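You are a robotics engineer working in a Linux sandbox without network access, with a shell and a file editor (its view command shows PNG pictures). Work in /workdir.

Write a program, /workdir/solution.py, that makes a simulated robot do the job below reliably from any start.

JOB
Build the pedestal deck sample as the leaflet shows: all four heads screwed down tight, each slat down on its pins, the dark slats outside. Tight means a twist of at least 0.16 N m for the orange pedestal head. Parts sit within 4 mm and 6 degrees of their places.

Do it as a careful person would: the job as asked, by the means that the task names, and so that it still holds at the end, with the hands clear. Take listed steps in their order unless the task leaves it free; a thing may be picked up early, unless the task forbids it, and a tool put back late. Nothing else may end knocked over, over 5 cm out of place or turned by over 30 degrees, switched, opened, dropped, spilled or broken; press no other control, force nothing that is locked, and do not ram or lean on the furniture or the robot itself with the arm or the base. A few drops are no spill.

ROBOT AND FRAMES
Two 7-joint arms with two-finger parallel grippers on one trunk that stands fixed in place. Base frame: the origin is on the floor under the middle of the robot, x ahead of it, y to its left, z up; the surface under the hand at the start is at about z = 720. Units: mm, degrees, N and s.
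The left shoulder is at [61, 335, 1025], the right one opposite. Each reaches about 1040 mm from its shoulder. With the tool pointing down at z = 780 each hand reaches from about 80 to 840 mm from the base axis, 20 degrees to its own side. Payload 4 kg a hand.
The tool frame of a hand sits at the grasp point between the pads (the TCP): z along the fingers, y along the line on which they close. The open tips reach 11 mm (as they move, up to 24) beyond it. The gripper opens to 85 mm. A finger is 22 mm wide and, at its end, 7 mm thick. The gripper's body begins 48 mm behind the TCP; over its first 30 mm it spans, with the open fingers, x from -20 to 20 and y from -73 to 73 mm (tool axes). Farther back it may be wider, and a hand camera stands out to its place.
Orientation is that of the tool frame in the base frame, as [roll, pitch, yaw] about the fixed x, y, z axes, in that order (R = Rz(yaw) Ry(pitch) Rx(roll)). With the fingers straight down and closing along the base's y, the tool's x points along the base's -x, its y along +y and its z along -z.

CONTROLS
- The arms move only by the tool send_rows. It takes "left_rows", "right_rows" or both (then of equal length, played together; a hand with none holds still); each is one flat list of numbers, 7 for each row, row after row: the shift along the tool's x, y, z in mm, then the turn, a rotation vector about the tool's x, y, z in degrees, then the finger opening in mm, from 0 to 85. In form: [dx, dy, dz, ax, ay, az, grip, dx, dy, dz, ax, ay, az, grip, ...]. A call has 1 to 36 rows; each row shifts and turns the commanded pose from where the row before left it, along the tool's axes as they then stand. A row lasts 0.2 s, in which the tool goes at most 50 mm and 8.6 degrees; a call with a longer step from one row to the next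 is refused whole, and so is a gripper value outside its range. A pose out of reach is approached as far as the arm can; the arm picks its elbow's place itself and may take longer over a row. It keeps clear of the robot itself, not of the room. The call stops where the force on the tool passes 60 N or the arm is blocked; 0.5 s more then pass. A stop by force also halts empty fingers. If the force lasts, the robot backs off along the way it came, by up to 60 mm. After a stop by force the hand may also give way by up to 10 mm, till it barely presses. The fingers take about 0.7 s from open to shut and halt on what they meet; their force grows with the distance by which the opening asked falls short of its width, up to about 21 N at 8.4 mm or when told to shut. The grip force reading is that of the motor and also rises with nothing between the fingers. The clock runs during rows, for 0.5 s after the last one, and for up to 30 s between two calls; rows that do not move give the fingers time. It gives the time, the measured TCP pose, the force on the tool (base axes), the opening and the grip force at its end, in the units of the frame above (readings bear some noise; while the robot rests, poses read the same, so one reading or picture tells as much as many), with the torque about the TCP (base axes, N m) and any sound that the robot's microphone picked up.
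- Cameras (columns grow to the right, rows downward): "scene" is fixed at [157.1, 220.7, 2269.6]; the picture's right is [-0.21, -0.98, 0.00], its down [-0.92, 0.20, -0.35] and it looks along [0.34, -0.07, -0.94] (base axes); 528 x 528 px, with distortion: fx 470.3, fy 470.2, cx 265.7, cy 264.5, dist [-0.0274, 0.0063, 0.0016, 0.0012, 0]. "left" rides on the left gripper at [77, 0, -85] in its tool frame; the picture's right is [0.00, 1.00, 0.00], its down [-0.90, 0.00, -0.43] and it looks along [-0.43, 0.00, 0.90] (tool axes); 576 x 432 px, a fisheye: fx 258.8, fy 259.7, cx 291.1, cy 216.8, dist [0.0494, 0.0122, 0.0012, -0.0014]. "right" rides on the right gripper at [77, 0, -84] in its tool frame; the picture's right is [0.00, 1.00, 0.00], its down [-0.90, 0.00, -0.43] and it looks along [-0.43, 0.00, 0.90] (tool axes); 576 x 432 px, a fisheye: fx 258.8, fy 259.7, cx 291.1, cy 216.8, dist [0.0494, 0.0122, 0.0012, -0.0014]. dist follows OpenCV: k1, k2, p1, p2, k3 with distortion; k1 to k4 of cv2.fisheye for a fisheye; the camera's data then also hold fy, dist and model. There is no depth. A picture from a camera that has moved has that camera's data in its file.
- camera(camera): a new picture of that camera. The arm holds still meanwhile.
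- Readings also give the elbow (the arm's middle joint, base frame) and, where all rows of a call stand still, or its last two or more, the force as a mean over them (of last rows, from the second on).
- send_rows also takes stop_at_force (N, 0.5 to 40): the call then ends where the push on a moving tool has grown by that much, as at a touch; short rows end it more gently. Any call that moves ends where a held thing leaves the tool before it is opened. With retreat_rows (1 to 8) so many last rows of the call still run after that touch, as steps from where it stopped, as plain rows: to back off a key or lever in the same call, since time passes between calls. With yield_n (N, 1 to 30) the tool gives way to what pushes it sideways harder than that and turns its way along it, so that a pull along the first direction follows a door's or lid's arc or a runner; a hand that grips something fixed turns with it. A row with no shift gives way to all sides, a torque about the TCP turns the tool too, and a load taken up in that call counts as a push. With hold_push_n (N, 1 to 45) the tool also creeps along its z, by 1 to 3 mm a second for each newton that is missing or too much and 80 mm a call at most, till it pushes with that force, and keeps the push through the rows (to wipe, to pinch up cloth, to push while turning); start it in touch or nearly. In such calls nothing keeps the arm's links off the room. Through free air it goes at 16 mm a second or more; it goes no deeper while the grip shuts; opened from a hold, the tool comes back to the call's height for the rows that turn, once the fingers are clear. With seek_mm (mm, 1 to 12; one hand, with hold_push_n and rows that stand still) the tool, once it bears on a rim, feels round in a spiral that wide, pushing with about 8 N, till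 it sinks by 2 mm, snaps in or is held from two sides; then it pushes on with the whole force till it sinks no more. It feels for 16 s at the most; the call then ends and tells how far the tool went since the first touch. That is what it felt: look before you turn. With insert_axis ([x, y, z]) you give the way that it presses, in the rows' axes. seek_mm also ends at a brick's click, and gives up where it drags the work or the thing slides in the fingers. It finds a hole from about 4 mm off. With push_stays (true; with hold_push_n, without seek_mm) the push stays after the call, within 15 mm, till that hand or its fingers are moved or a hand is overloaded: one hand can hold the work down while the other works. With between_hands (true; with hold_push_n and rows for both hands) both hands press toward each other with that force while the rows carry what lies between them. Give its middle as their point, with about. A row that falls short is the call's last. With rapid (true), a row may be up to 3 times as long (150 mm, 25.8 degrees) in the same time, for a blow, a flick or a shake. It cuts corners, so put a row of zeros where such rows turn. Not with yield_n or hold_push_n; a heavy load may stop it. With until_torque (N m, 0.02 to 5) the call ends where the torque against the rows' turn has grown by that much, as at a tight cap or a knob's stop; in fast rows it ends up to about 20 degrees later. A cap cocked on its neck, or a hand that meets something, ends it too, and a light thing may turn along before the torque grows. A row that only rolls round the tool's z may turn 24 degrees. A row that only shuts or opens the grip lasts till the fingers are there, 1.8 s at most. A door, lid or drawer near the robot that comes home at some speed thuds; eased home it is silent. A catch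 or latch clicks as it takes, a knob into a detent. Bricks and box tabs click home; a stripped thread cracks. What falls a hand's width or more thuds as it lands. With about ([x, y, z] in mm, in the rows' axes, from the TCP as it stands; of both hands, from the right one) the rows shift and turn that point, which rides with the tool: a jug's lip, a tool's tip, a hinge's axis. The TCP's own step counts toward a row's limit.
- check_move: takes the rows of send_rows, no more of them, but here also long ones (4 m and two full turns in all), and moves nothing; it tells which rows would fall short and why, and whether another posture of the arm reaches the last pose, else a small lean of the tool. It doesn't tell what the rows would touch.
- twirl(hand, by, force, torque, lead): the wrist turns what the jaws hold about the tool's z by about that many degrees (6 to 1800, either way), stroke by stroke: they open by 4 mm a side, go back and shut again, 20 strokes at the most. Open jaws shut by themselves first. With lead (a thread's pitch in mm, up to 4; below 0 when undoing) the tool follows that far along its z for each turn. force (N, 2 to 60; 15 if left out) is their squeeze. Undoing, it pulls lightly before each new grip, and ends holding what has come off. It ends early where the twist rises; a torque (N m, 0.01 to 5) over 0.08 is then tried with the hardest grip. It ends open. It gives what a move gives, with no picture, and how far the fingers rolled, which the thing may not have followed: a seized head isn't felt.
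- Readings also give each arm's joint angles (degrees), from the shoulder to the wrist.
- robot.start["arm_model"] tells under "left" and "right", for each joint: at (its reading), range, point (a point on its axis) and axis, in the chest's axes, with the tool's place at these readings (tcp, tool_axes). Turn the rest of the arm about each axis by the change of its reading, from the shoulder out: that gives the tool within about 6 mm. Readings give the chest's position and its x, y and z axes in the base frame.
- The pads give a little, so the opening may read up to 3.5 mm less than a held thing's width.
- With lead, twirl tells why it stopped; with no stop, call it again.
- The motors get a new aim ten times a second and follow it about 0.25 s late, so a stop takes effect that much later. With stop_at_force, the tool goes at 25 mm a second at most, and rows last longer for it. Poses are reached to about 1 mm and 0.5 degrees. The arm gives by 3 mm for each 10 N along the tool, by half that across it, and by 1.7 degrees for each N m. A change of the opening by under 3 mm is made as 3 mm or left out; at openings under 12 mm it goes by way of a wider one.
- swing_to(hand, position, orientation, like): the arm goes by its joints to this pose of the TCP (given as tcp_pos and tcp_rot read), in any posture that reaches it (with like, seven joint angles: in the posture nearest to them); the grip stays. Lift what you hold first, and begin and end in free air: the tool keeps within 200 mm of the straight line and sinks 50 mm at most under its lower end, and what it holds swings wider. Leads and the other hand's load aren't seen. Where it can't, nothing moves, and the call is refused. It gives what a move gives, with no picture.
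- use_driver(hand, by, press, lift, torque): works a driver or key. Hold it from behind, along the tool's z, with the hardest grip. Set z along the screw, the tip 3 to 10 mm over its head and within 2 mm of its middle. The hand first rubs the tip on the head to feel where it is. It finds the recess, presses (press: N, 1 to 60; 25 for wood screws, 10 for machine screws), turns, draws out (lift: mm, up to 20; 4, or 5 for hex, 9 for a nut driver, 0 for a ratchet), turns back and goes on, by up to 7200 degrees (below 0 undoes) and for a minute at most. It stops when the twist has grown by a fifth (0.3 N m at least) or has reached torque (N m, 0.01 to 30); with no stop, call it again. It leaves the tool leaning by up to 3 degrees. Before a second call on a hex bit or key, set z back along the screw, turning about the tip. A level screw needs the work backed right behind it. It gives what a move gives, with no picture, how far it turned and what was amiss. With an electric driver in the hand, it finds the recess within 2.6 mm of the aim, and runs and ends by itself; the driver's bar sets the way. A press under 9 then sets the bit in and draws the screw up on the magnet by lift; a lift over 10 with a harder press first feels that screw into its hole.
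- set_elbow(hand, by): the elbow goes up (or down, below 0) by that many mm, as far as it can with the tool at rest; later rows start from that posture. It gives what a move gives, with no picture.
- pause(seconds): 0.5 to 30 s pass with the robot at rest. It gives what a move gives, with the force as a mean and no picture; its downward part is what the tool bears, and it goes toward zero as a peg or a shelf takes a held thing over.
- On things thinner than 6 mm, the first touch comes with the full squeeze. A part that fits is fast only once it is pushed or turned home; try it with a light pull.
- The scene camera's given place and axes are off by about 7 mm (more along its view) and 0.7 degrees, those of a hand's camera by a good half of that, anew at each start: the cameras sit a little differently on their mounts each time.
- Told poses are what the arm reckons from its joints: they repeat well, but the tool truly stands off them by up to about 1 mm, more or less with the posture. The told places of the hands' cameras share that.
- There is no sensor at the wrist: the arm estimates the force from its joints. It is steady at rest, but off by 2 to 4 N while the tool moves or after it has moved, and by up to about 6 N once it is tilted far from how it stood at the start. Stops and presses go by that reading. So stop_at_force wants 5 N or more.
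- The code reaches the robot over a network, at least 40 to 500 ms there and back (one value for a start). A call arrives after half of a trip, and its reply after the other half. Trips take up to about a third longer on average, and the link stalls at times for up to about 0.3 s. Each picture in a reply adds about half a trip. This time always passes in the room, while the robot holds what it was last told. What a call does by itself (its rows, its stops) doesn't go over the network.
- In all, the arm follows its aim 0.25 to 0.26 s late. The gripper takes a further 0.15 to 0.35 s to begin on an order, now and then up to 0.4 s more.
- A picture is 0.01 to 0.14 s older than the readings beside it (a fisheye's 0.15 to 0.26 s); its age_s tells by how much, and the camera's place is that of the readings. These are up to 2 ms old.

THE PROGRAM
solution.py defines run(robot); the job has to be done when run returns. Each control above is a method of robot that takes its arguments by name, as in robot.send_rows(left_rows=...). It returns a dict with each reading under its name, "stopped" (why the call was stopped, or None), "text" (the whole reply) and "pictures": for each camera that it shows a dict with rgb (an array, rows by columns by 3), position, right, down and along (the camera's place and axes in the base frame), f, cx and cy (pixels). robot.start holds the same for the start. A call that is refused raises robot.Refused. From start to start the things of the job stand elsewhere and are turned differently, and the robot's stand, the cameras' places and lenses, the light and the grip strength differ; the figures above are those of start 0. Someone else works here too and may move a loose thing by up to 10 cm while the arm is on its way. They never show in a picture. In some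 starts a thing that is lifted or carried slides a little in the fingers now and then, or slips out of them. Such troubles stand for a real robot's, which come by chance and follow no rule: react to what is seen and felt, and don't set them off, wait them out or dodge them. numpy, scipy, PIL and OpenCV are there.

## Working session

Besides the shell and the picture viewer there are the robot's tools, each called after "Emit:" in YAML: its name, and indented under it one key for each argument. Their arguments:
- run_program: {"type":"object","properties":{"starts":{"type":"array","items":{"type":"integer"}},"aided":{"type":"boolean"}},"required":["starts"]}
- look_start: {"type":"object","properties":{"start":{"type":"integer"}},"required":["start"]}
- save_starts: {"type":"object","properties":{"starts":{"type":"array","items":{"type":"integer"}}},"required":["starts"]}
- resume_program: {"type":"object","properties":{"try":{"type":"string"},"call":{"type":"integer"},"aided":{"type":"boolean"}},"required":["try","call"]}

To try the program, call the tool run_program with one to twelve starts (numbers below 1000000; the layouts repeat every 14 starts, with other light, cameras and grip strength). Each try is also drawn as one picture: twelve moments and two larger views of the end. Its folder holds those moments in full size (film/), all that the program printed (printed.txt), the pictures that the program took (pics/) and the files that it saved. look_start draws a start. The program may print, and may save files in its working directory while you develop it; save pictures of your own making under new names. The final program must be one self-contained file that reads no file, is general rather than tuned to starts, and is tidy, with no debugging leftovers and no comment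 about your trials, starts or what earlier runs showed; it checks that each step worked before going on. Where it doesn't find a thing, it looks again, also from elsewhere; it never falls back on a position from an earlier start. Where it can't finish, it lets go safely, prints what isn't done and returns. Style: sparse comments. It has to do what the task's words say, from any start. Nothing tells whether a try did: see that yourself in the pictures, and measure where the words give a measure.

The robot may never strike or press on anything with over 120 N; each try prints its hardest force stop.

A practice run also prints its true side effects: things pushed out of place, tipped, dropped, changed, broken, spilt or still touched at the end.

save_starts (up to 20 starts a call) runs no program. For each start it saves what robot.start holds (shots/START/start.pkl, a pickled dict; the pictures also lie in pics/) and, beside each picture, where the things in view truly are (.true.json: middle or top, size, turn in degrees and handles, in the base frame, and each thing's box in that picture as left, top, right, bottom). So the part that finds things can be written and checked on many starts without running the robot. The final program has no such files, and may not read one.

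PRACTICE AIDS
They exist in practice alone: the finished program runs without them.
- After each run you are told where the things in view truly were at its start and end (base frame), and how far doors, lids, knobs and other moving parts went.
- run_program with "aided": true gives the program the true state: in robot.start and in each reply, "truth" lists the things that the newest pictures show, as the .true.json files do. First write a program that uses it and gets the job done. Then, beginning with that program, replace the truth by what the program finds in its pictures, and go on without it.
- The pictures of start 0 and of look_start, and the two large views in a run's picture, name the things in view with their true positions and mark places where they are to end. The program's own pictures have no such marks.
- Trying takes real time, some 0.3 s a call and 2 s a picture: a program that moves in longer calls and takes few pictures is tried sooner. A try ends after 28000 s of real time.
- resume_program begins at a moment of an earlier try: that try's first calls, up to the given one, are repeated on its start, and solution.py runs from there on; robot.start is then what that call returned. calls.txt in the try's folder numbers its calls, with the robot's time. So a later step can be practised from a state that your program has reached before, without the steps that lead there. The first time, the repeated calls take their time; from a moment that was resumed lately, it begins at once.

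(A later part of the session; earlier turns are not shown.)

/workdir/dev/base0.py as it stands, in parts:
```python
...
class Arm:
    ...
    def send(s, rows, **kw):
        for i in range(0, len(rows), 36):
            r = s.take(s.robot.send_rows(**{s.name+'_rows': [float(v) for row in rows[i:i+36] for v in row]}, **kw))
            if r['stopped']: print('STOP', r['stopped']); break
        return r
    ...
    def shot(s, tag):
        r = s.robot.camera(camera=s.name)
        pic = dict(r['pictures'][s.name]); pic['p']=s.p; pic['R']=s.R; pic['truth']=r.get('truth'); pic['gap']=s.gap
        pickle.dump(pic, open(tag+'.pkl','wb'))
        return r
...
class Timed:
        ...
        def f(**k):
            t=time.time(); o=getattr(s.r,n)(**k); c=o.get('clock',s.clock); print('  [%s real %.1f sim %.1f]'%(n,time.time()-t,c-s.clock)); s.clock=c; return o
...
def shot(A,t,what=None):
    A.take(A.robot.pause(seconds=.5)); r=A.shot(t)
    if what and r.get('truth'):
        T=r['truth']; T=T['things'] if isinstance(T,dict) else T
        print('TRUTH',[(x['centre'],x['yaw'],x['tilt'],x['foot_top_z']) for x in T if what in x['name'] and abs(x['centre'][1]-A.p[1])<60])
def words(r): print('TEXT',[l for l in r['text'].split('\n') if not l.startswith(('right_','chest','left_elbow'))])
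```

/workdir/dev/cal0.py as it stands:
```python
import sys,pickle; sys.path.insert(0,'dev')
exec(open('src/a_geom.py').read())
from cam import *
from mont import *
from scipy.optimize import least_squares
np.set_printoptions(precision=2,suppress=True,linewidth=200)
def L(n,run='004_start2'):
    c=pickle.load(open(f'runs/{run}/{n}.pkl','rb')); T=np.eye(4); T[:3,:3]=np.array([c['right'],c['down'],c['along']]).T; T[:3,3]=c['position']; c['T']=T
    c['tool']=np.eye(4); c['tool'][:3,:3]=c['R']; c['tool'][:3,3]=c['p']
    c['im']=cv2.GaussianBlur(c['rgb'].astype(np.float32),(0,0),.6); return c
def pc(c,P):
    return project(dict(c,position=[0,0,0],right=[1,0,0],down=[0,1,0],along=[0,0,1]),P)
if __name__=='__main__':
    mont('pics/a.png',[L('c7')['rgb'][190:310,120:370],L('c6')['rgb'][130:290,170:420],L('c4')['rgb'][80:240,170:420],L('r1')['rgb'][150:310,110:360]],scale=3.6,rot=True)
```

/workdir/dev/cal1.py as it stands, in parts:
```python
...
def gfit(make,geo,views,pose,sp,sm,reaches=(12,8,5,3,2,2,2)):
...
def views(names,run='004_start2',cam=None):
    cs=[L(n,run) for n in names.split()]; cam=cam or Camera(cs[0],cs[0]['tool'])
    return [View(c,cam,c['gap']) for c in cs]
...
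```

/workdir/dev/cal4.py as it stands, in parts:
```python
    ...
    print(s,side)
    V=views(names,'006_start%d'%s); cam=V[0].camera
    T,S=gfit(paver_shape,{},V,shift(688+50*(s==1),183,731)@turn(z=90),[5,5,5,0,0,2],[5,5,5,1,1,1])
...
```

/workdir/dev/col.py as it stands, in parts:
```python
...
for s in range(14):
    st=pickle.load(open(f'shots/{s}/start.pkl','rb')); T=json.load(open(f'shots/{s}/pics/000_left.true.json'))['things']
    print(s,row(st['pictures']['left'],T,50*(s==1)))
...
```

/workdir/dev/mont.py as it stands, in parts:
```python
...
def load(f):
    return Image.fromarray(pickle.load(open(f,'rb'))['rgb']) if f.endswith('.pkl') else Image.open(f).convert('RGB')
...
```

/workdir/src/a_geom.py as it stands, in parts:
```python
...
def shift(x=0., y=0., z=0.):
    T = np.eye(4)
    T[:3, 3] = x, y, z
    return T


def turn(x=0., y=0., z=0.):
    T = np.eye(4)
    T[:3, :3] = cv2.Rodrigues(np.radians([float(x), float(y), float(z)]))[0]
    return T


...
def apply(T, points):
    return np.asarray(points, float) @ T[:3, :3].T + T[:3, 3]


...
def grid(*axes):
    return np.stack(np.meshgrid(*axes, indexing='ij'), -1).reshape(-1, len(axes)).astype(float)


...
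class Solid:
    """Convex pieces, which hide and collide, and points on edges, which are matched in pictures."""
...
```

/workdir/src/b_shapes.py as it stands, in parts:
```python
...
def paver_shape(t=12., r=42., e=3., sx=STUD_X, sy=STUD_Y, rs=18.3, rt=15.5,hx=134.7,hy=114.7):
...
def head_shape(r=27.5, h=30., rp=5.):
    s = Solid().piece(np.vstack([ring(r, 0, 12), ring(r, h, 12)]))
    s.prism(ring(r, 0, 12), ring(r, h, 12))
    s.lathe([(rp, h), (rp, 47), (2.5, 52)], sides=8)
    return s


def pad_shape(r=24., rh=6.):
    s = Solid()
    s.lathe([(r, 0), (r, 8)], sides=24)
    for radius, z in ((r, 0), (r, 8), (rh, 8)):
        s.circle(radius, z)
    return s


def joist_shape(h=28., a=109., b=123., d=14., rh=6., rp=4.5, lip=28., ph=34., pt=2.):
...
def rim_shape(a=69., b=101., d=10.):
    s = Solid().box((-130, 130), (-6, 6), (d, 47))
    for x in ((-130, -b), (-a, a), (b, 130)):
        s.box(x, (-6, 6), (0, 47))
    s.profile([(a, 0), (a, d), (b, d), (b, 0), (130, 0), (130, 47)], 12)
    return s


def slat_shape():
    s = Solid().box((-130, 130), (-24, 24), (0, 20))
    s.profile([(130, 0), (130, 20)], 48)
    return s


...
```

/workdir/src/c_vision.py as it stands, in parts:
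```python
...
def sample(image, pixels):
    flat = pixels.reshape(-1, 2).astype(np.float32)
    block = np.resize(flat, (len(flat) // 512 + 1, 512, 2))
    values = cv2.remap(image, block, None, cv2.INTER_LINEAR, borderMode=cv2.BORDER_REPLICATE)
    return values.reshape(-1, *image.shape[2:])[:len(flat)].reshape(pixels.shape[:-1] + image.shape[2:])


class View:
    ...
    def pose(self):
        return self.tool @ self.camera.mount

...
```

View /workdir/pics/a.png

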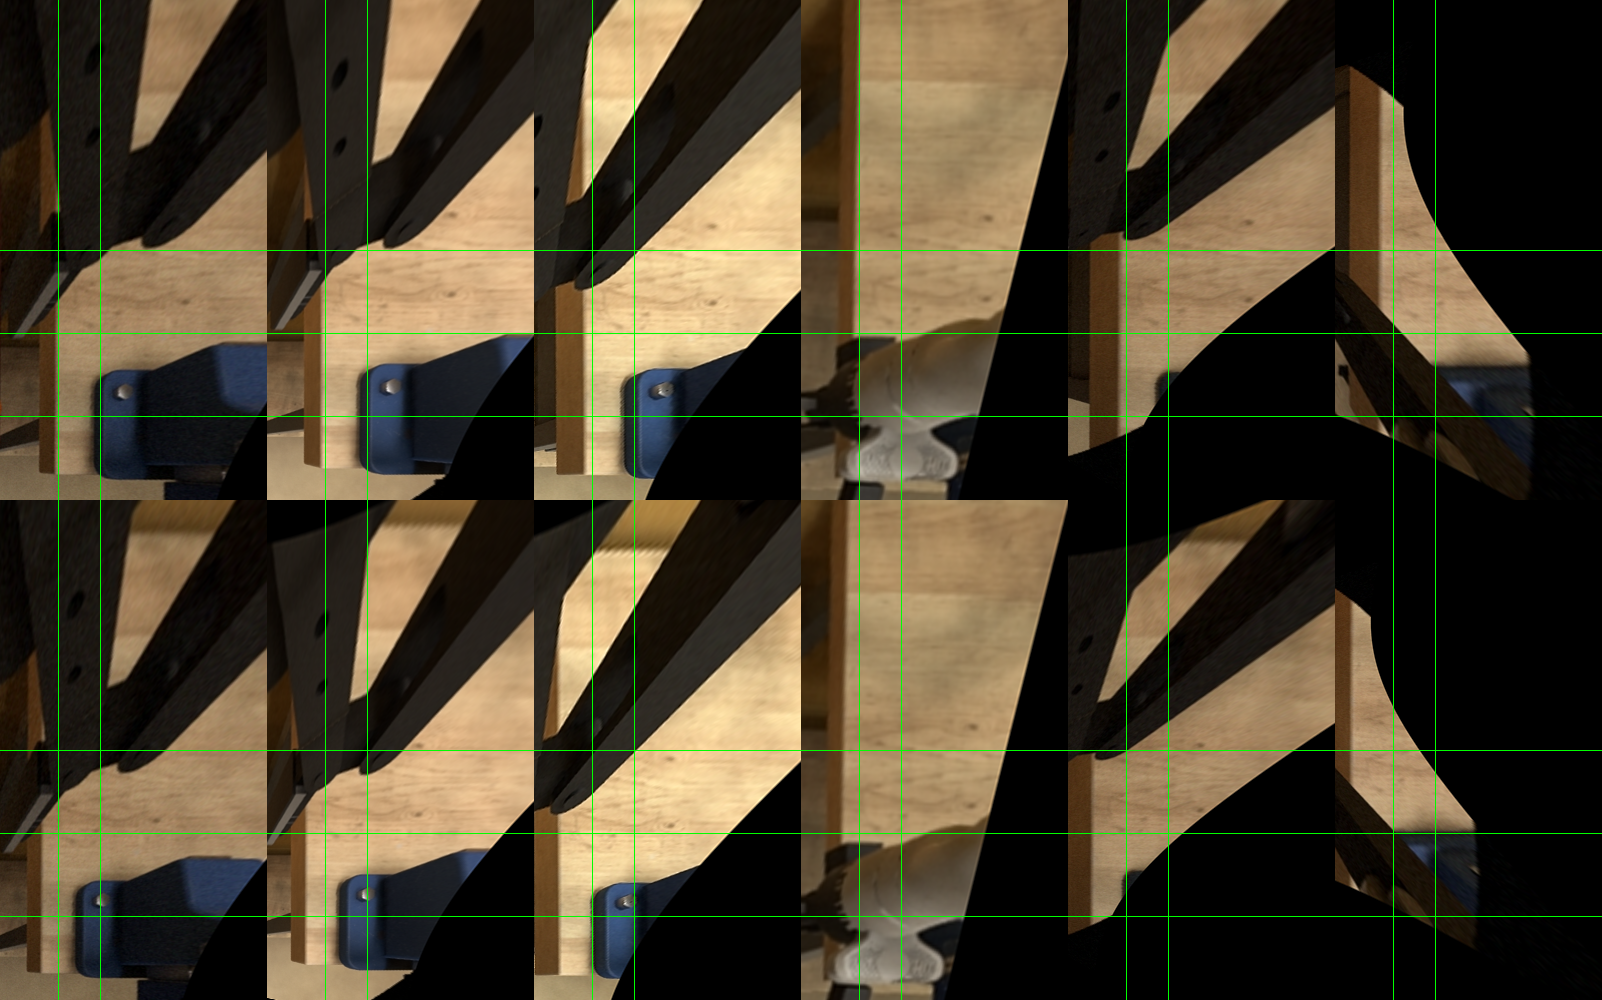

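```bash
cd /workdir && sed -n 28,38p runs/005_start2/calls.txt; cat dev/base0.py > solution.py; cat >> solution.py <<'EOF'
def run(robot):
    L = Arm(robot,'left')
    def do(tag,rows,**k):
        try: r=L.send(rows,**k)
        except robot.Refused as e: print('REFUSED',e); return {}
        print(tag,r['clock'],L.p,r['left_tcp_rot'][2],'j7',r['left_joint angles'][6],'f',L.f,'tq',r['left_torque'],'gap',L.gap,r['left_gripper_force'],{k:v for k,v in r.items() if 'sound' in k or 'hear' in k}); return r
    def stroke(a,g,step=24,**k):
        n=int(np.ceil(abs(a)/step)); return do('turn',[[0,0,4*a/n/360*(a>0),0,0,a/n,g]]*n,**k)
    def back(a,**k):
        do('back',[[0]*6+[64]]+[[0,0,0,0,0,-a/13,64]]*13+[[0]*6+[64]]+[[0]*6+[49]],**k)
    stroke(240,49,until_torque=.15); back(300)
    stroke(300,49,until_torque=.15,rapid=True,about=[.5,.5,0]); back(300,rapid=True)
    stroke(300,49,step=15,until_torque=.1); back(300)
    stroke(200,49,step=8,until_torque=.08)
    do('grip',[[0]*6+[0]]*2)
    stroke(80,0,step=4,until_torque=.22)
    do('rest',[[0]*6+[0]]*3)
    do('open',[[0]*6+[64]]*3)
    do('shut',[[0]*6+[0]]*3)
    for i in range(12): stroke(3,0)
    r=do('open',[[0]*6+[64]]*3); words(r)
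    back(200)
    stroke(200,49,until_torque=.15)
    shot(L,'x','head')
EOF
```

```text
28 43.8 s send_rows
29 44.8 s pause
30 44.9 s camera
31 45.7 s send_rows
32 48.2 s send_rows
33 49.3 s pause
34 49.4 s camera
35 72.0 s twirl
36 73.0 s pause
37 73.1 s camera
38 141.7 s twirl
```

Emit:
resume_program:
  try: "005_start2"
  call: 33
  aided: true

```text
start 2: the program ran to its end; ended at 121 s after 29 calls; force stops 0; side effects: deck head1 is still touched; picture: runs/007_start2/film.png
truly, at the start (base frame, mm): black joist pad middle [667.0, -177.0, 735.0], turned -139.0 degrees; black joist pad middle [576.0, -379.0, 735.0], turned -5.0 degrees; black joist pad middle [795.0, -166.0, 735.0], turned 42.0 degrees; black joist pad middle [807.0, -260.0, 735.0], turned -48.0 degrees; aluminum joist middle [673.0, -2.0, 750.0], turned -90.0 degrees; ivory rim board middle [668.0, 688.0, 754.0], turned 0.0 degrees; aluminum joist middle [673.0, -70.0, 750.0], turned -90.0 degrees; ivory rim board middle [668.0, 733.0, 754.0], turned 0.0 degrees; walnut deck slat middle [673.0, 378.0, 741.0], turned 0.0 degrees; sand deck slat middle [673.0, 458.0, 741.0], turned 0.0 degrees; sand deck slat middle [673.0, 618.0, 741.0], turned 0.0 degrees; walnut deck slat middle [673.0, 538.0, 741.0], turned 0.0 degrees; orange pedestal head middle [518.0, -162.0, 757.0], turned -8.0 degrees; orange pedestal head middle [526.0, -266.0, 757.0], turned -174.0 degrees; orange pedestal head middle [654.0, -260.0, 757.0], turned 78.0 degrees; orange pedestal head middle [745.0, -381.0, 757.0], turned 22.0 degrees
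truly, at the end (base frame, mm): black joist pad middle [667.0, -177.0, 735.0], turned -139.0 degrees; black joist pad middle [576.0, -379.0, 735.0], turned -5.0 degrees; black joist pad middle [795.0, -166.0, 735.0], turned 42.0 degrees; black joist pad middle [807.0, -260.0, 735.0], turned -48.0 degrees; aluminum joist middle [673.0, -2.0, 750.0], turned -90.0 degrees; ivory rim board middle [668.0, 688.0, 754.0], turned 0.0 degrees; aluminum joist middle [673.0, -70.0, 750.0], turned -90.0 degrees; ivory rim board middle [668.0, 733.0, 754.0], turned 0.0 degrees; walnut deck slat middle [673.0, 378.0, 741.0], turned 0.0 degrees; sand deck slat middle [673.0, 458.0, 741.0], turned 0.0 degrees; sand deck slat middle [673.0, 618.0, 741.0], turned 0.0 degrees; walnut deck slat middle [673.0, 538.0, 741.0], turned 0.0 degrees; orange pedestal head middle [635.0, 98.0, 782.0], turned 131.0 degrees; orange pedestal head middle [526.0, -266.0, 757.0], turned -174.0 degrees; orange pedestal head middle [654.0, -260.0, 757.0], turned 78.0 degrees; orange pedestal head middle [745.0, -381.0, 757.0], turned 22.0 degrees
80.2 f [-3.6  2.  -0.9] tq [-0.27, -0.72, 0.09] gap 53.8 28.7 {}
rest 98.1 [635.2  99.1 785.5] 92.3 j7 -80.2 f [-3.6  2.  -3.2] tq [-0.27, -0.72, 0.1] gap 53.8 28.9 {}
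open 100.4 [634.8  99.3 786. ] 92.3 j7 -80.2 f [-2.4  0.7  0.7] tq [-0.06, -0.48, 0.18] gap 64.0 0.0 {}
shut 102.1 [635.   99.3 786.4] 92.3 j7 -80.2 f [-2.4  0.8  0.5] tq [-0.03, -0.49, 0.18] gap 53.8 29.6 {}
turn 102.9 [635.   99.3 786.4] 89.4 j7 -77.4 f [-1.2  1.4 -0.2] tq [-0.03, -0.37, 0.06] gap 53.8 29.0 {}
turn 103.6 [635.   99.3 786.3] 86.4 j7 -74.6 f [-1.2  1.5  1. ] tq [-0.01, -0.33, 0.21] gap 53.8 29.6 {}
turn 104.4 [635.   99.3 786.3] 83.3 j7 -71.3 f [0.1 1.9 0.5] tq [-0.02, -0.4, 0.14] gap 53.8 29.3 {}
turn 105.2 [635.1  99.3 786.3] 80.5 j7 -68.7 f [-0.1  1.7  1. ] tq [0.05, -0.42, 0.05] gap 53.8 29.6 {}
turn 105.9 [635.1  99.3 786.2] 77.4 j7 -65.8 f [-0.4  1.5  1.1] tq [0.13, -0.46, 0.26] gap 53.8 29.4 {}
turn 106.7 [635.1  99.2 786.2] 74.5 j7 -63.1 f [-1.4  1.8  1.7] tq [0.18, -0.56, 0.08] gap 53.8 29.9 {}
turn 107.4 [635.1  99.2 786.2] 71.3 j7 -60.2 f [-0.1  3.5 -0.5] tq [-0.19, -0.39, 0.15] gap 53.8 29.5 {}
turn 108.2 [635.1  99.2 786.1] 68.3 j7 -57.1 f [ 1.8  2.2 -0.6] tq [0.15, 0.1, -0.01] gap 53.8 29.7 {}
turn 108.9 [635.2  99.2 786.1] 65.5 j7 -54.6 f [0.3 2.7 0. ] tq [-0.01, -0.42, 0.03] gap 53.8 30.0 {}
turn 109.7 [635.2  99.2 786. ] 62.4 j7 -51.7 f [0.7 1.4 0.8] tq [0.24, -0.36, 0.17] gap 53.8 29.5 {}
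turn 110.4 [635.2  99.2 786. ] 59.3 j7 -48.4 f [-0.4  2.   0.2] tq [0.15, -0.46, 0.13] gap 53.8 29.7 {}
turn 111.2 [635.2  99.2 785.9] 56.3 j7 -45.5 f [1.8 2.4 1. ] tq [0.24, -0.28, 0.11] gap 53.8 29.4 {}
open 112.7 [634.7  98.7 786.4] 56.3 j7 -45.5 f [-2.6  1.2  0. ] tq [0.08, -0.47, 0.08] gap 64.0 0.1 {}
TEXT ['clock: 112.7', 'left_tcp_pos: [634.7, 98.7, 786.4]', 'left_tcp_rot: [-179.7, 0.3, 56.3]', 'left_wrist_force: [-2.6, 1.2, 0.0]', 'left_mean force: [-1.75, 1.51, 0.39]', 'left_torque: [0.08, -0.47, 0.08]', 'left_finger_gap: 64.0', 'left_gripper_force: 0.1', 'left_joint angles: [47.3, 69.6, 65.9, 65.7, -60.9, 78.5, -45.5]', "left joints allow a turn about the tool's z of: [280.0, -130.0]"]
back 116.2 [634.5  98.8 785.9] -168.7 j7 -175.6 f [-3.1  2.9 -0.5] tq [-0.26, -0.48, 0.07] gap 64.0 0.0 {}
STOP stopped in row 8 (left hand): the torque grew by the amount asked; the commanded pose is now the measured one
turn 120.3 [635.4  99.  784.1] 41.5 j7 -67.6 f [-2.9  5.3  0.1] tq [-0.55, -0.47, -0.1] gap 53.8 17.4 {}
TRUTH [([635.0, 98.0, 782.0], 131.0, 0, [756.0, 808.0])]
```

```bash
cd /workdir && head -14 runs/007_start2/printed.txt
```

```text
turn 55.6 [635.5  98.6 794.1] -150.4 j7 98.3 f [-1.2 -1.4  0. ] tq [0.17, -0.87, 0.08] gap 53.8 18.3 {}
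back 63.4 [634.5  99.  793.5] 150.0 j7 -140.3 f [-2.3  3.2 -0.6] tq [-0.27, -0.45, 0.02] gap 53.8 17.3 {}
STOP stopped in row 13 (left hand): the torque grew by the amount asked; the commanded pose is now the measured one
turn 70.2 [634.8  98.2 790.6] -122.6 j7 83.1 f [-1.7  2.3 -0.1] tq [-0.36, -0.23, 0.02] gap 53.8 17.8 {}
back 76.9 [634.7  98.9 790.7] 177.7 j7 -162.8 f [-5.7  3.2  1. ] tq [0.01, -0.64, 0.14] gap 53.8 20.1 {}
turn 81.9 [634.9  98.1 787.4] -122.4 j7 71.6 f [-2.5  4.2  2.4] tq [-0.01, -0.49, 0.0] gap 53.8 19.6 {}
back 88.5 [634.7  98.7 786.5] 177.6 j7 -163.4 f [-3.2  7.3  0.6] tq [-0.51, -0.59, -0.02] gap 53.8 20.0 {}
STOP stopped in row 3 (left hand): the torque grew by the amount asked; the commanded pose is now the measured one
turn 89.5 [634.7  98.8 786.4] 172.0 j7 -158.1 f [-1.4  3.7  0.1] tq [-0.42, -0.25, 0.05] gap 53.8 19.6 {}
grip 90.5 [634.7  98.8 786.5] 172.1 j7 -158.1 f [-1.5  3.2  0.2] tq [-0.43, -0.25, 0.08] gap 53.8 29.5 {}
turn 96.2 [635.2  99.1 785.5] 92.3 j7 -80.2 f [-3.6  2.  -0.9] tq [-0.27, -0.72, 0.09] gap 53.8 28.7 {}
rest 98.1 [635.2  99.1 785.5] 92.3 j7 -80.2 f [-3.6  2.  -3.2] tq [-0.27, -0.72, 0.1] gap 53.8 28.9 {}
open 100.4 [634.8  99.3 786. ] 92.3 j7 -80.2 f [-2.4  0.7  0.7] tq [-0.06, -0.48, 0.18] gap 64.0 0.0 {}
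shut 102.1 [635.   99.3 786.4] 92.3 j7 -80.2 f [-2.4  0.8  0.5] tq [-0.03, -0.49, 0.18] gap 53.8 29.6 {}
```

```bash
cd /workdir && tail -3 runs/007_start2/calls.txt; cat dev/base0.py > solution.py; cat >> solution.py <<'EOF'
def run(robot):
    L = Arm(robot,'left')
    def do(tag,rows,**k):
        r=L.send(rows,**k)
        T=r['truth']; T=T['things'] if isinstance(T,dict) else T
        print(tag,r['left_tcp_rot'][2],r['left_torque'][2],L.gap,[(x['yaw']) for x in T if 'head' in x['name'] and abs(x['centre'][1]-98)<30],[l for l in r['text'].split('\n') if not l.startswith(('left','right','chest','clock'))]); return r
    do('open',[[0]*6+[64]]*2)
    do('shut',[[0]*6+[0]]*2)
    for i in range(24): do('t',[[0,0,0,0,0,2 if i<10 else 5,0]])
    do('open',[[0]*6+[64]]*2)
    shot(L,'x','head')
EOF
```

```text
60 120.3 s send_rows
61 121.3 s pause
62 121.4 s camera
```

Emit:
resume_program:
  try: "007_start2"
  call: 61
  aided: true

```text
start 2: the program ran to its end; ended at 146 s after 29 calls; force stops 0; side effects: none; picture: runs/008_start2/film.png
truly, at the start (base frame, mm): black joist pad middle [667.0, -177.0, 735.0], turned -139.0 degrees; black joist pad middle [576.0, -379.0, 735.0], turned -5.0 degrees; black joist pad middle [795.0, -166.0, 735.0], turned 42.0 degrees; black joist pad middle [807.0, -260.0, 735.0], turned -48.0 degrees; aluminum joist middle [673.0, -2.0, 750.0], turned -90.0 degrees; ivory rim board middle [668.0, 688.0, 754.0], turned 0.0 degrees; aluminum joist middle [673.0, -70.0, 750.0], turned -90.0 degrees; ivory rim board middle [668.0, 733.0, 754.0], turned 0.0 degrees; walnut deck slat middle [673.0, 378.0, 741.0], turned 0.0 degrees; sand deck slat middle [673.0, 458.0, 741.0], turned 0.0 degrees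; sand deck slat middle [673.0, 618.0, 741.0], turned 0.0 degrees; walnut deck slat middle [673.0, 538.0, 741.0], turned 0.0 degrees; orange pedestal head middle [518.0, -162.0, 757.0], turned -8.0 degrees; orange pedestal head middle [526.0, -266.0, 757.0], turned -174.0 degrees; orange pedestal head middle [654.0, -260.0, 757.0], turned 78.0 degrees; orange pedestal head middle [745.0, -381.0, 757.0], turned 22.0 degrees
truly, at the end (base frame, mm): black joist pad middle [667.0, -177.0, 735.0], turned -139.0 degrees; black joist pad middle [576.0, -379.0, 735.0], turned -5.0 degrees; black joist pad middle [795.0, -166.0, 735.0], turned 42.0 degrees; black joist pad middle [807.0, -260.0, 735.0], turned -48.0 degrees; aluminum joist middle [673.0, -2.0, 750.0], turned -90.0 degrees; ivory rim board middle [668.0, 688.0, 754.0], turned 0.0 degrees; aluminum joist middle [673.0, -70.0, 750.0], turned -90.0 degrees; ivory rim board middle [668.0, 733.0, 754.0], turned 0.0 degrees; walnut deck slat middle [673.0, 378.0, 741.0], turned 0.0 degrees; sand deck slat middle [673.0, 458.0, 741.0], turned 0.0 degrees; sand deck slat middle [673.0, 618.0, 741.0], turned 0.0 degrees; walnut deck slat middle [673.0, 538.0, 741.0], turned 0.0 degrees; orange pedestal head middle [635.0, 98.0, 782.0], turned 119.0 degrees; orange pedestal head middle [526.0, -266.0, 757.0], turned -174.0 degrees; orange pedestal head middle [654.0, -260.0, 757.0], turned 78.0 degrees; orange pedestal head middle [745.0, -381.0, 757.0], turned 22.0 degrees
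open 41.6 0.13 64.4 [131.0] []
shut 41.6 0.13 53.8 [131.0] []
t 40.3 0.3 53.8 [130.0] []
t 38.3 0.22 53.8 [128.0] []
t 36.2 0.21 53.8 [126.0] []
t 34.3 0.39 53.8 [124.0] []
t 32.3 0.41 53.8 [122.0] []
t 30.5 0.46 53.8 [120.0] []
t 29.0 0.76 53.8 [119.0] []
t 26.7 0.73 53.8 [119.0] []
t 24.9 0.6 53.4 [119.0] []
t 22.7 0.53 53.4 [119.0] []
t 17.8 0.58 53.0 [119.0] []
t 13.0 0.73 53.4 [119.0] []
t 8.4 0.81 53.4 [119.0] []
t 3.1 0.73 53.8 [119.0] []
t -2.3 0.53 53.8 [119.0] []
t -7.5 0.5 53.4 [119.0] []
t -12.7 0.35 53.0 [119.0] []
t -16.5 0.82 53.0 [119.0] []
t -21.8 0.88 53.4 [119.0] []
t -27.1 0.77 53.8 [119.0] []
t -32.2 0.58 53.8 [119.0] []
t -37.3 0.57 53.4 [119.0] []
t -42.4 0.45 53.4 [119.0] []
t -46.6 0.92 53.4 [119.0] []
open -48.2 0.09 64.0 [119.0] []
TRUTH [([635.0, 98.0, 782.0], 119.0, 0, [756.0, 808.0])]
```

```bash
cd /workdir && cat > dev/col2.py <<'EOF'
from cal1 import *
import json,collections
SH={'pad':pad_shape(),'head':head_shape(),'alum':joist_shape(),'rim':rim_shape(),'sand':slat_shape(),'walnut':slat_shape()}
acc=collections.defaultdict(list)
for s in (0,1,4,12,13):
    dx=50*(s==1)
    things=[('paver',paver_shape(),shift(688+dx,183,731)@turn(z=90)),('ply',Solid().box((514,820),(-383,748),(720,731)),shift(dx)),('red',Solid().box((492,835),(-428,795),(700,720)),shift(dx))]
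    for t in json.load(open(f'shots/{s}/pics/000_left.true.json'))['things']:
        k=[k for k in SH if k in t['name']][0]
        things.append((k if t['tilt']<3 else 'x',SH[k],shift(*t['centre'])@turn(z=t['yaw']+90*(k=='alum'))@shift(z=-t['size'][2]/2)))
    for side in 'LR':
        V=views(' '.join(side+str(i) for i in range(6)),'006_start%d'%s); cam=V[0].camera
        import io,contextlib
        with contextlib.redirect_stdout(io.StringIO()): gfit(paver_shape,{},V[:4] if side=='L' else [V[0]]+V[4:],things[0][2],[1,1,.1,0,0,1],[5,5,5,1,1,1])
        loc=collections.defaultdict(list); pv=[]
        for i,v in enumerate(V):
            c=L(side+str(i),'006_start%d'%s)
            uv=grid(np.arange(0,432,3),np.arange(0,576,3))[:,::-1]; r=ray(dict(c,right=[1,0,0],down=[0,1,0],along=[0,0,1]),uv)@v.pose[:3,:3].T; e=v.pose[:3,3]
            best=np.full(len(uv),450.);lab=np.zeros(len(uv),np.uint8);names=['none']
            for k,S,T in things+[('x',v.hand,v.tool)]:
                o=apply(inv(T),e);d=r@T[:3,:3]
                for j,P in enumerate(S.pieces):
                    rate=P[:,:3]@d.T+1e-9;t=(-P[:,:3]@o-P[:,3])[:,None]/rate;a=np.where(rate<0,t,0);t0=a.max(0);hit=(t0<np.where(rate>0,t,1e9).min(0))&(t0<best)
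                    top=P[a.argmax(0),2]>.5; n='black' if j>0 and k=='paver' else 'pin' if k=='alum' and j>3 else k
                    for nm,m in ((n+'_top',hit&top),(n+'_side',hit&~top)):
                        if nm not in names: names.append(nm)
                        lab[m]=names.index(nm)
                    best[hit]=t0[hit]
            l=np.log(sample(v.image,uv)+4);f=np.c_[l[:,0]-l[:,1],l[:,1]-l[:,2],l[:,1]]
            lab[np.linalg.norm(uv-cam.centre,axis=1)>290]=0
            for j,nm in enumerate(names):
                m=cv2.erode((lab==j).reshape(144,192).astype(np.uint8),np.ones((3,3))).ravel()>0
                loc[nm].append(f[m])
                if nm=='ply_top': pv.append(np.median(f[m],0))
        ref=np.median(np.vstack(loc['ply_top']),0); print(s,side,ref,np.array(pv)[:,2]-ref[2],np.ptp(pv,axis=0)[:2])
        for k in loc: acc[k].append(np.vstack(loc[k])-ref)
for k in sorted(acc):
    a=np.vstack(acc[k])
    if len(a)>20 and k[0] not in 'xn': print(k.ljust(12),len(a),*[np.percentile(a[:,j],[3,50,97]) for j in range(3)], np.corrcoef(a.T)[[0,0,1],[1,2,2]])
pickle.dump(acc,open('dev/colacc.pkl','wb'))
EOF
python3 dev/col2.py
```

```text
0 L [0.2  0.4  5.07] [ 0.13  0.22 -0.05  0.13 -0.38 -0.47] [0.05 0.06]
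0 R [0.21 0.4  5.07] [ 0.01 -0.03  0.02  0.01  0.01 -0.08] [0.01 0.02]
1 L [0.3  0.47 4.9 ] [ 0.08  0.12  0.    0.1  -0.39 -0.44] [0.05 0.05]
1 R [0.23 0.41 5.11] [-0.05 -0.02  0.02  0.08 -0.05 -0.06] [0.01 0.01]
4 L [0.24 0.42 4.78] [ 0.23 -0.22  0.15  0.19 -0.19 -0.33] [0.03 0.03]
4 R [0.21 0.42 5.16] [ 0.   -0.03  0.05 -0.04 -0.02  0.18] [0.01 0.02]
12 L [0.18 0.37 5.04] [ 0.04  0.09  0.    0.11 -0.36 -0.47] [0.04 0.05]
12 R [0.23 0.42 4.87] [ 0.    0.08  0.06  0.   -0.12  0.06] [0.01 0.02]
13 L [0.26 0.45 4.65] [ 0.09  0.01  0.   -0.01 -0.17 -0.18] [0.03 0.06]
13 R [0.24 0.43 4.84] [-0.07 -0.07  0.02  0.09  0.08 -0.01] [0.01 0.02]
alum_side    6905 [-0.01  0.03  0.06] [-0.07  0.03  0.11] [-0.84 -0.53 -0.3 ] [ 0.84 -0.41 -0.35]
alum_top     16251 [-0.22 -0.14 -0.  ] [-0.4  -0.31 -0.11] [-1.31 -0.02  0.7 ] [ 0.95 -0.88 -0.81]
black_side   830 [-0.2  -0.14  0.13] [-0.38 -0.32  0.17] [-2.56 -1.41 -0.84] [ 0.87 -0.88 -0.83]
black_top    35331 [-0.19 -0.15 -0.04] [-0.38 -0.32 -0.15] [-1.73 -1.1  -0.51] [ 0.84 -0.78 -0.74]
head_side    1576 [0.51 0.62 0.76] [0.48 0.76 1.15] [-1.64 -1.21 -0.75] [ 0.81 -0.44 -0.17]
head_top     7500 [0.35 0.48 0.6 ] [0.01 0.3  0.91] [-0.79 -0.45 -0.08] [ 0.94 -0.86 -0.77]
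pad_top      4887 [-0.18 -0.14 -0.04] [-0.36 -0.32 -0.11] [-1.58 -1.07 -0.78] [ 0.75 -0.42 -0.23]
paver_top    86567 [-0.14 -0.12 -0.08] [-0.28 -0.25 -0.21] [-0.66 -0.23  0.01] [ 0.74 -0.73 -0.69]
ply_top      206285 [-0.03  0.    0.06] [-0.04  0.    0.08] [-0.71  0.    0.23] [ 0.84 -0.76 -0.68]
red_top      21108 [0.19 0.36 0.58] [-0.31 -0.25  0.12] [-1.96 -0.99 -0.6 ] [ 0.62 -0.86 -0.76]
rim_side     840 [-0.1  -0.07 -0.05] [-0.17 -0.14 -0.12] [-0.54 -0.16  0.11] [ 0.63 -0.27 -0.09]
rim_top      2264 [-0.13 -0.1  -0.08] [-0.2  -0.16 -0.13] [-0.11  0.04  0.27] [ 0.86 -0.83 -0.74]
sand_side    1353 [0.12 0.15 0.36] [0.14 0.2  0.67] [-1.98 -0.94 -0.53] [ 0.94 -0.87 -0.86]
sand_top     17866 [0.07 0.12 0.16] [0.   0.09 0.21] [-0.57 -0.29 -0.02] [ 0.93 -0.82 -0.75]
walnut_side  2581 [0.13 0.19 0.42] [0.01 0.12 0.39] [-2.54 -1.65 -1.38] [ 0.58 -0.9  -0.6 ]
walnut_top   19044 [-0.    0.09  0.19] [-0.24 -0.11  0.09] [-1.38 -0.96 -0.54] [ 0.94 -0.86 -0.84]
```

```bash
cd /workdir && ls -la . src dev runs && cat src/a_geom.py
```

```text
.:
total 36
drwxr-xr-x  8 agent agent 4096 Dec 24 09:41 .
drwxr-xr-x 22 root  root  4096 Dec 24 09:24 ..
drwxr-xr-x  2 agent agent 4096 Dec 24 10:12 dev
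drwxr-xr-x  2 agent agent 4096 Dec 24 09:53 pics
drwxr-xr-x 13 agent agent 4096 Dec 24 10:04 runs
drwxr-xr-x 16 agent agent 4096 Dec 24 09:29 shots
-rw-r--r--  1 agent agent 3971 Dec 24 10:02 solution.py
drwxr-xr-x  2 agent agent 4096 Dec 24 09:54 src
drwxr-xr-x  3 agent agent 4096 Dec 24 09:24 start0

dev:
total 16212
drwxr-xr-x 2 agent agent     4096 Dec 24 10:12 .
drwxr-xr-x 8 agent agent     4096 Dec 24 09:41 ..
-rw-r--r-- 1 agent agent     3392 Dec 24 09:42 base0.py
-rw-r--r-- 1 agent agent      846 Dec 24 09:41 cal0.py
-rw-r--r-- 1 agent agent     3480 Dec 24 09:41 cal1.py
-rw-r--r-- 1 agent agent     1167 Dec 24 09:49 cal2.py
-rw-r--r-- 1 agent agent     1227 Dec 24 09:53 cal3.py
-rw-r--r-- 1 agent agent     1650 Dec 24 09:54 cal4.py
-rw-r--r-- 1 agent agent      735 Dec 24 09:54 cal5.py
-rw-r--r-- 1 agent agent     1503 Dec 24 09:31 cam.py
-rw-r--r-- 1 agent agent     1572 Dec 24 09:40 col.py
-rw-r--r-- 1 agent agent     2817 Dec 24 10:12 col2.py
-rw-r--r-- 1 agent agent 16539604 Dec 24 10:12 colacc.pkl
-rw-r--r-- 1 agent agent      698 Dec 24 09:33 mont.py
-rw-r--r-- 1 agent agent      256 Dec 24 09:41 mount2L.npy
-rw-r--r-- 1 agent agent      335 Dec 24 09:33 ortho.py

runs:
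total 52
drwxr-xr-x 13 agent agent 4096 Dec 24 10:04 .
drwxr-xr-x  8 agent agent 4096 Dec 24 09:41 ..
drwxr-xr-x  3 agent agent 4096 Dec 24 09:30 002_start13
drwxr-xr-x  4 agent agent 4096 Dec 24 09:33 003_start2
drwxr-xr-x  4 agent agent 4096 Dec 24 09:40 004_start2
drwxr-xr-x  4 agent agent 4096 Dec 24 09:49 005_start2
drwxr-xr-x  4 agent agent 4096 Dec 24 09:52 006_start0
drwxr-xr-x  4 agent agent 4096 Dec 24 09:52 006_start1
drwxr-xr-x  4 agent agent 4096 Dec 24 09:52 006_start12
drwxr-xr-x  4 agent agent 4096 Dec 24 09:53 006_start13
drwxr-xr-x  4 agent agent 4096 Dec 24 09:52 006_start4
drwxr-xr-x  4 agent agent 4096 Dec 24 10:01 007_start2
drwxr-xr-x  4 agent agent 4096 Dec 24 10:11 008_start2

src:
total 24
drwxr-xr-x 2 agent agent 4096 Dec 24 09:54 .
drwxr-xr-x 8 agent agent 4096 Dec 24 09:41 ..
-rw-r--r-- 1 agent agent 5425 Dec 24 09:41 a_geom.py
-rw-r--r-- 1 agent agent 2706 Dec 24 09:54 b_shapes.py
-rw-r--r-- 1 agent agent 2381 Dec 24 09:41 c_vision.py
"""Builds the pedestal deck sample. Lengths are in mm, angles in degrees, poses are 4 x 4 matrices."""
import itertools

import cv2
import numpy as np
from scipy.spatial import ConvexHull
from scipy.spatial.transform import Rotation

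UP = np.array([0., 0., 1.])


class Trouble(Exception):
    """A step did not work."""


# ---------------------------------------------------------------- poses

def shift(x=0., y=0., z=0.):
    T = np.eye(4)
    T[:3, 3] = x, y, z
    return T


def turn(x=0., y=0., z=0.):
    T = np.eye(4)
    T[:3, :3] = cv2.Rodrigues(np.radians([float(x), float(y), float(z)]))[0]
    return T


def nudge(v):
    return shift(*v[:3]) @ turn(*v[3:6])


def inv(T):
    out = np.eye(4)
    out[:3, :3] = T[:3, :3].T
    out[:3, 3] = -T[:3, :3].T @ T[:3, 3]
    return out


def apply(T, points):
    return np.asarray(points, float) @ T[:3, :3].T + T[:3, 3]


def rotvec(T):
    return Rotation.from_matrix(T[:3, :3]).as_rotvec(degrees=True)


def about(point, T):
    return shift(*point) @ T @ shift(*-np.asarray(point, float))


def unit(v):
    return v / (np.linalg.norm(v, axis=-1, keepdims=True) + 1e-12)


def wrap(angle, period=360.):
    return (angle + period / 2) % period - period / 2


def heading(T):
    return np.degrees(np.arctan2(T[1, 0], T[0, 0]))


def lean(T):
    return np.degrees(np.arccos(np.clip(T[2, 2], -1, 1)))


def apart(A, B):
    return np.linalg.norm(A[:3, 3] - B[:3, 3])


def spread(low, high, step):
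    n = max(1, int(round((high - low) / step)))
    return low + (np.arange(n) + .5) * (high - low) / n


def grid(*axes):
    return np.stack(np.meshgrid(*axes, indexing='ij'), -1).reshape(-1, len(axes)).astype(float)


def ring(radius, z, n, x=0., y=0.):
    a = (np.arange(n) + .5) * 2 * np.pi / n
    return np.c_[x + radius * np.cos(a), y + radius * np.sin(a), np.full(n, float(z))]


# ---------------------------------------------------------------- shapes

class Solid:
    """Convex pieces, which hide and collide, and points on edges, which are matched in pictures."""

    def __init__(self):
        self.pieces, self.corners, self.rounds = [], np.zeros((0, 3)), []
        self.points, self.tangents = np.zeros((0, 3)), np.zeros((0, 3))

    def piece(self, corners):
        self.pieces.append(np.unique(ConvexHull(corners).equations.round(5), axis=0))
        self.corners = np.vstack([self.corners, corners])
        return self

    def box(self, x, y, z):
        return self.piece(grid(x, y, z))

    def mark(self, points, tangents):
        self.points = np.vstack([self.points, points])
        self.tangents = np.vstack([self.tangents, np.broadcast_to(unit(tangents), points.shape)])

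    def line(self, a, b, step=4.):
        a, b = np.array(a, float), np.array(b, float)
        self.mark(a + spread(0, 1, step / np.linalg.norm(b - a))[:, None] * (b - a), b - a)

    def circle(self, radius, z, x=0., y=0.):
        points = ring(radius, z, int(14 + radius), x, y)
        self.mark(points, np.cross(UP, points - [x, y, z]))

    def prism(self, near, far):
        for i in range(len(near)):
            for a, b in ((near[i - 1], near[i]), (far[i - 1], far[i]), (near[i], far[i])):
                self.line(a, b, 7. if np.linalg.norm(np.subtract(a, b)) > 60 else 2.5)

    def profile(self, half, width):
        """Edges of a bar along x whose side view is the given half outline and its mirror image."""
        outline = half + [(-x, z) for x, z in half[::-1]]
        self.prism(*([(x, y, z) for x, z in outline] for y in (-width / 2, width / 2)))

    def lathe(self, profile, x=0., y=0., sides=16):
        self.piece(np.vstack([ring(r, z, sides, x, y) for r, z in profile]))
        for (r0, z0), (r1, z1) in zip(profile, profile[1:]):
            self.rounds += [(x, y, r0 + s * (r1 - r0), z0 + s * (z1 - z0), (r0 - r1) / (z1 - z0))
                            for s in spread(0, 1, 2. / (z1 - z0))]

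    def edges(self, eye):
        """Edge points and their tangents, with the contours of round pieces as seen from eye."""
        if not self.rounds:
            return self.points, self.tangents
        x, y, r, z, slope = np.array(self.rounds * 2).T
        cos = (r - slope * (eye[2] - z)) / np.hypot(eye[0] - x, eye[1] - y)
        a = np.arctan2(eye[1] - y, eye[0] - x) + np.arccos(np.clip(cos, -1, 1)) * np.repeat([1, -1], len(self.rounds))
        points = np.c_[x + r * np.cos(a), y + r * np.sin(a), z]
        tangents = unit(np.c_[-slope * np.cos(a), -slope * np.sin(a), np.ones(len(a))])
        real = np.abs(cos) < 1
        return np.vstack([self.points, points[real]]), np.vstack([self.tangents, tangents[real]])

    def hides(self, eye, points, margin=0.):
        """Which of the lines from eye to the points pass through the solid."""
        hidden = np.zeros(len(points), bool)
        rays = (points - eye).astype(np.float32)
        for planes in self.pieces:
            room = (margin - planes[:, :3] @ eye - planes[:, 3]).astype(np.float32)[:, None]
            rate = planes[:, :3].astype(np.float32) @ rays.T + np.float32(1e-9)
            t = room / rate
            hidden |= np.where(rate < 0, t, 0).max(0) < np.where(rate > 0, t, 1).min(0).clip(max=1)
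        return hidden

    def distance(self, points):
        """A lower bound of each point's distance; below zero inside."""
        return np.min([(planes[:, :3] @ points.T + planes[:, 3:]).max(0) for planes in self.pieces], axis=0)
```

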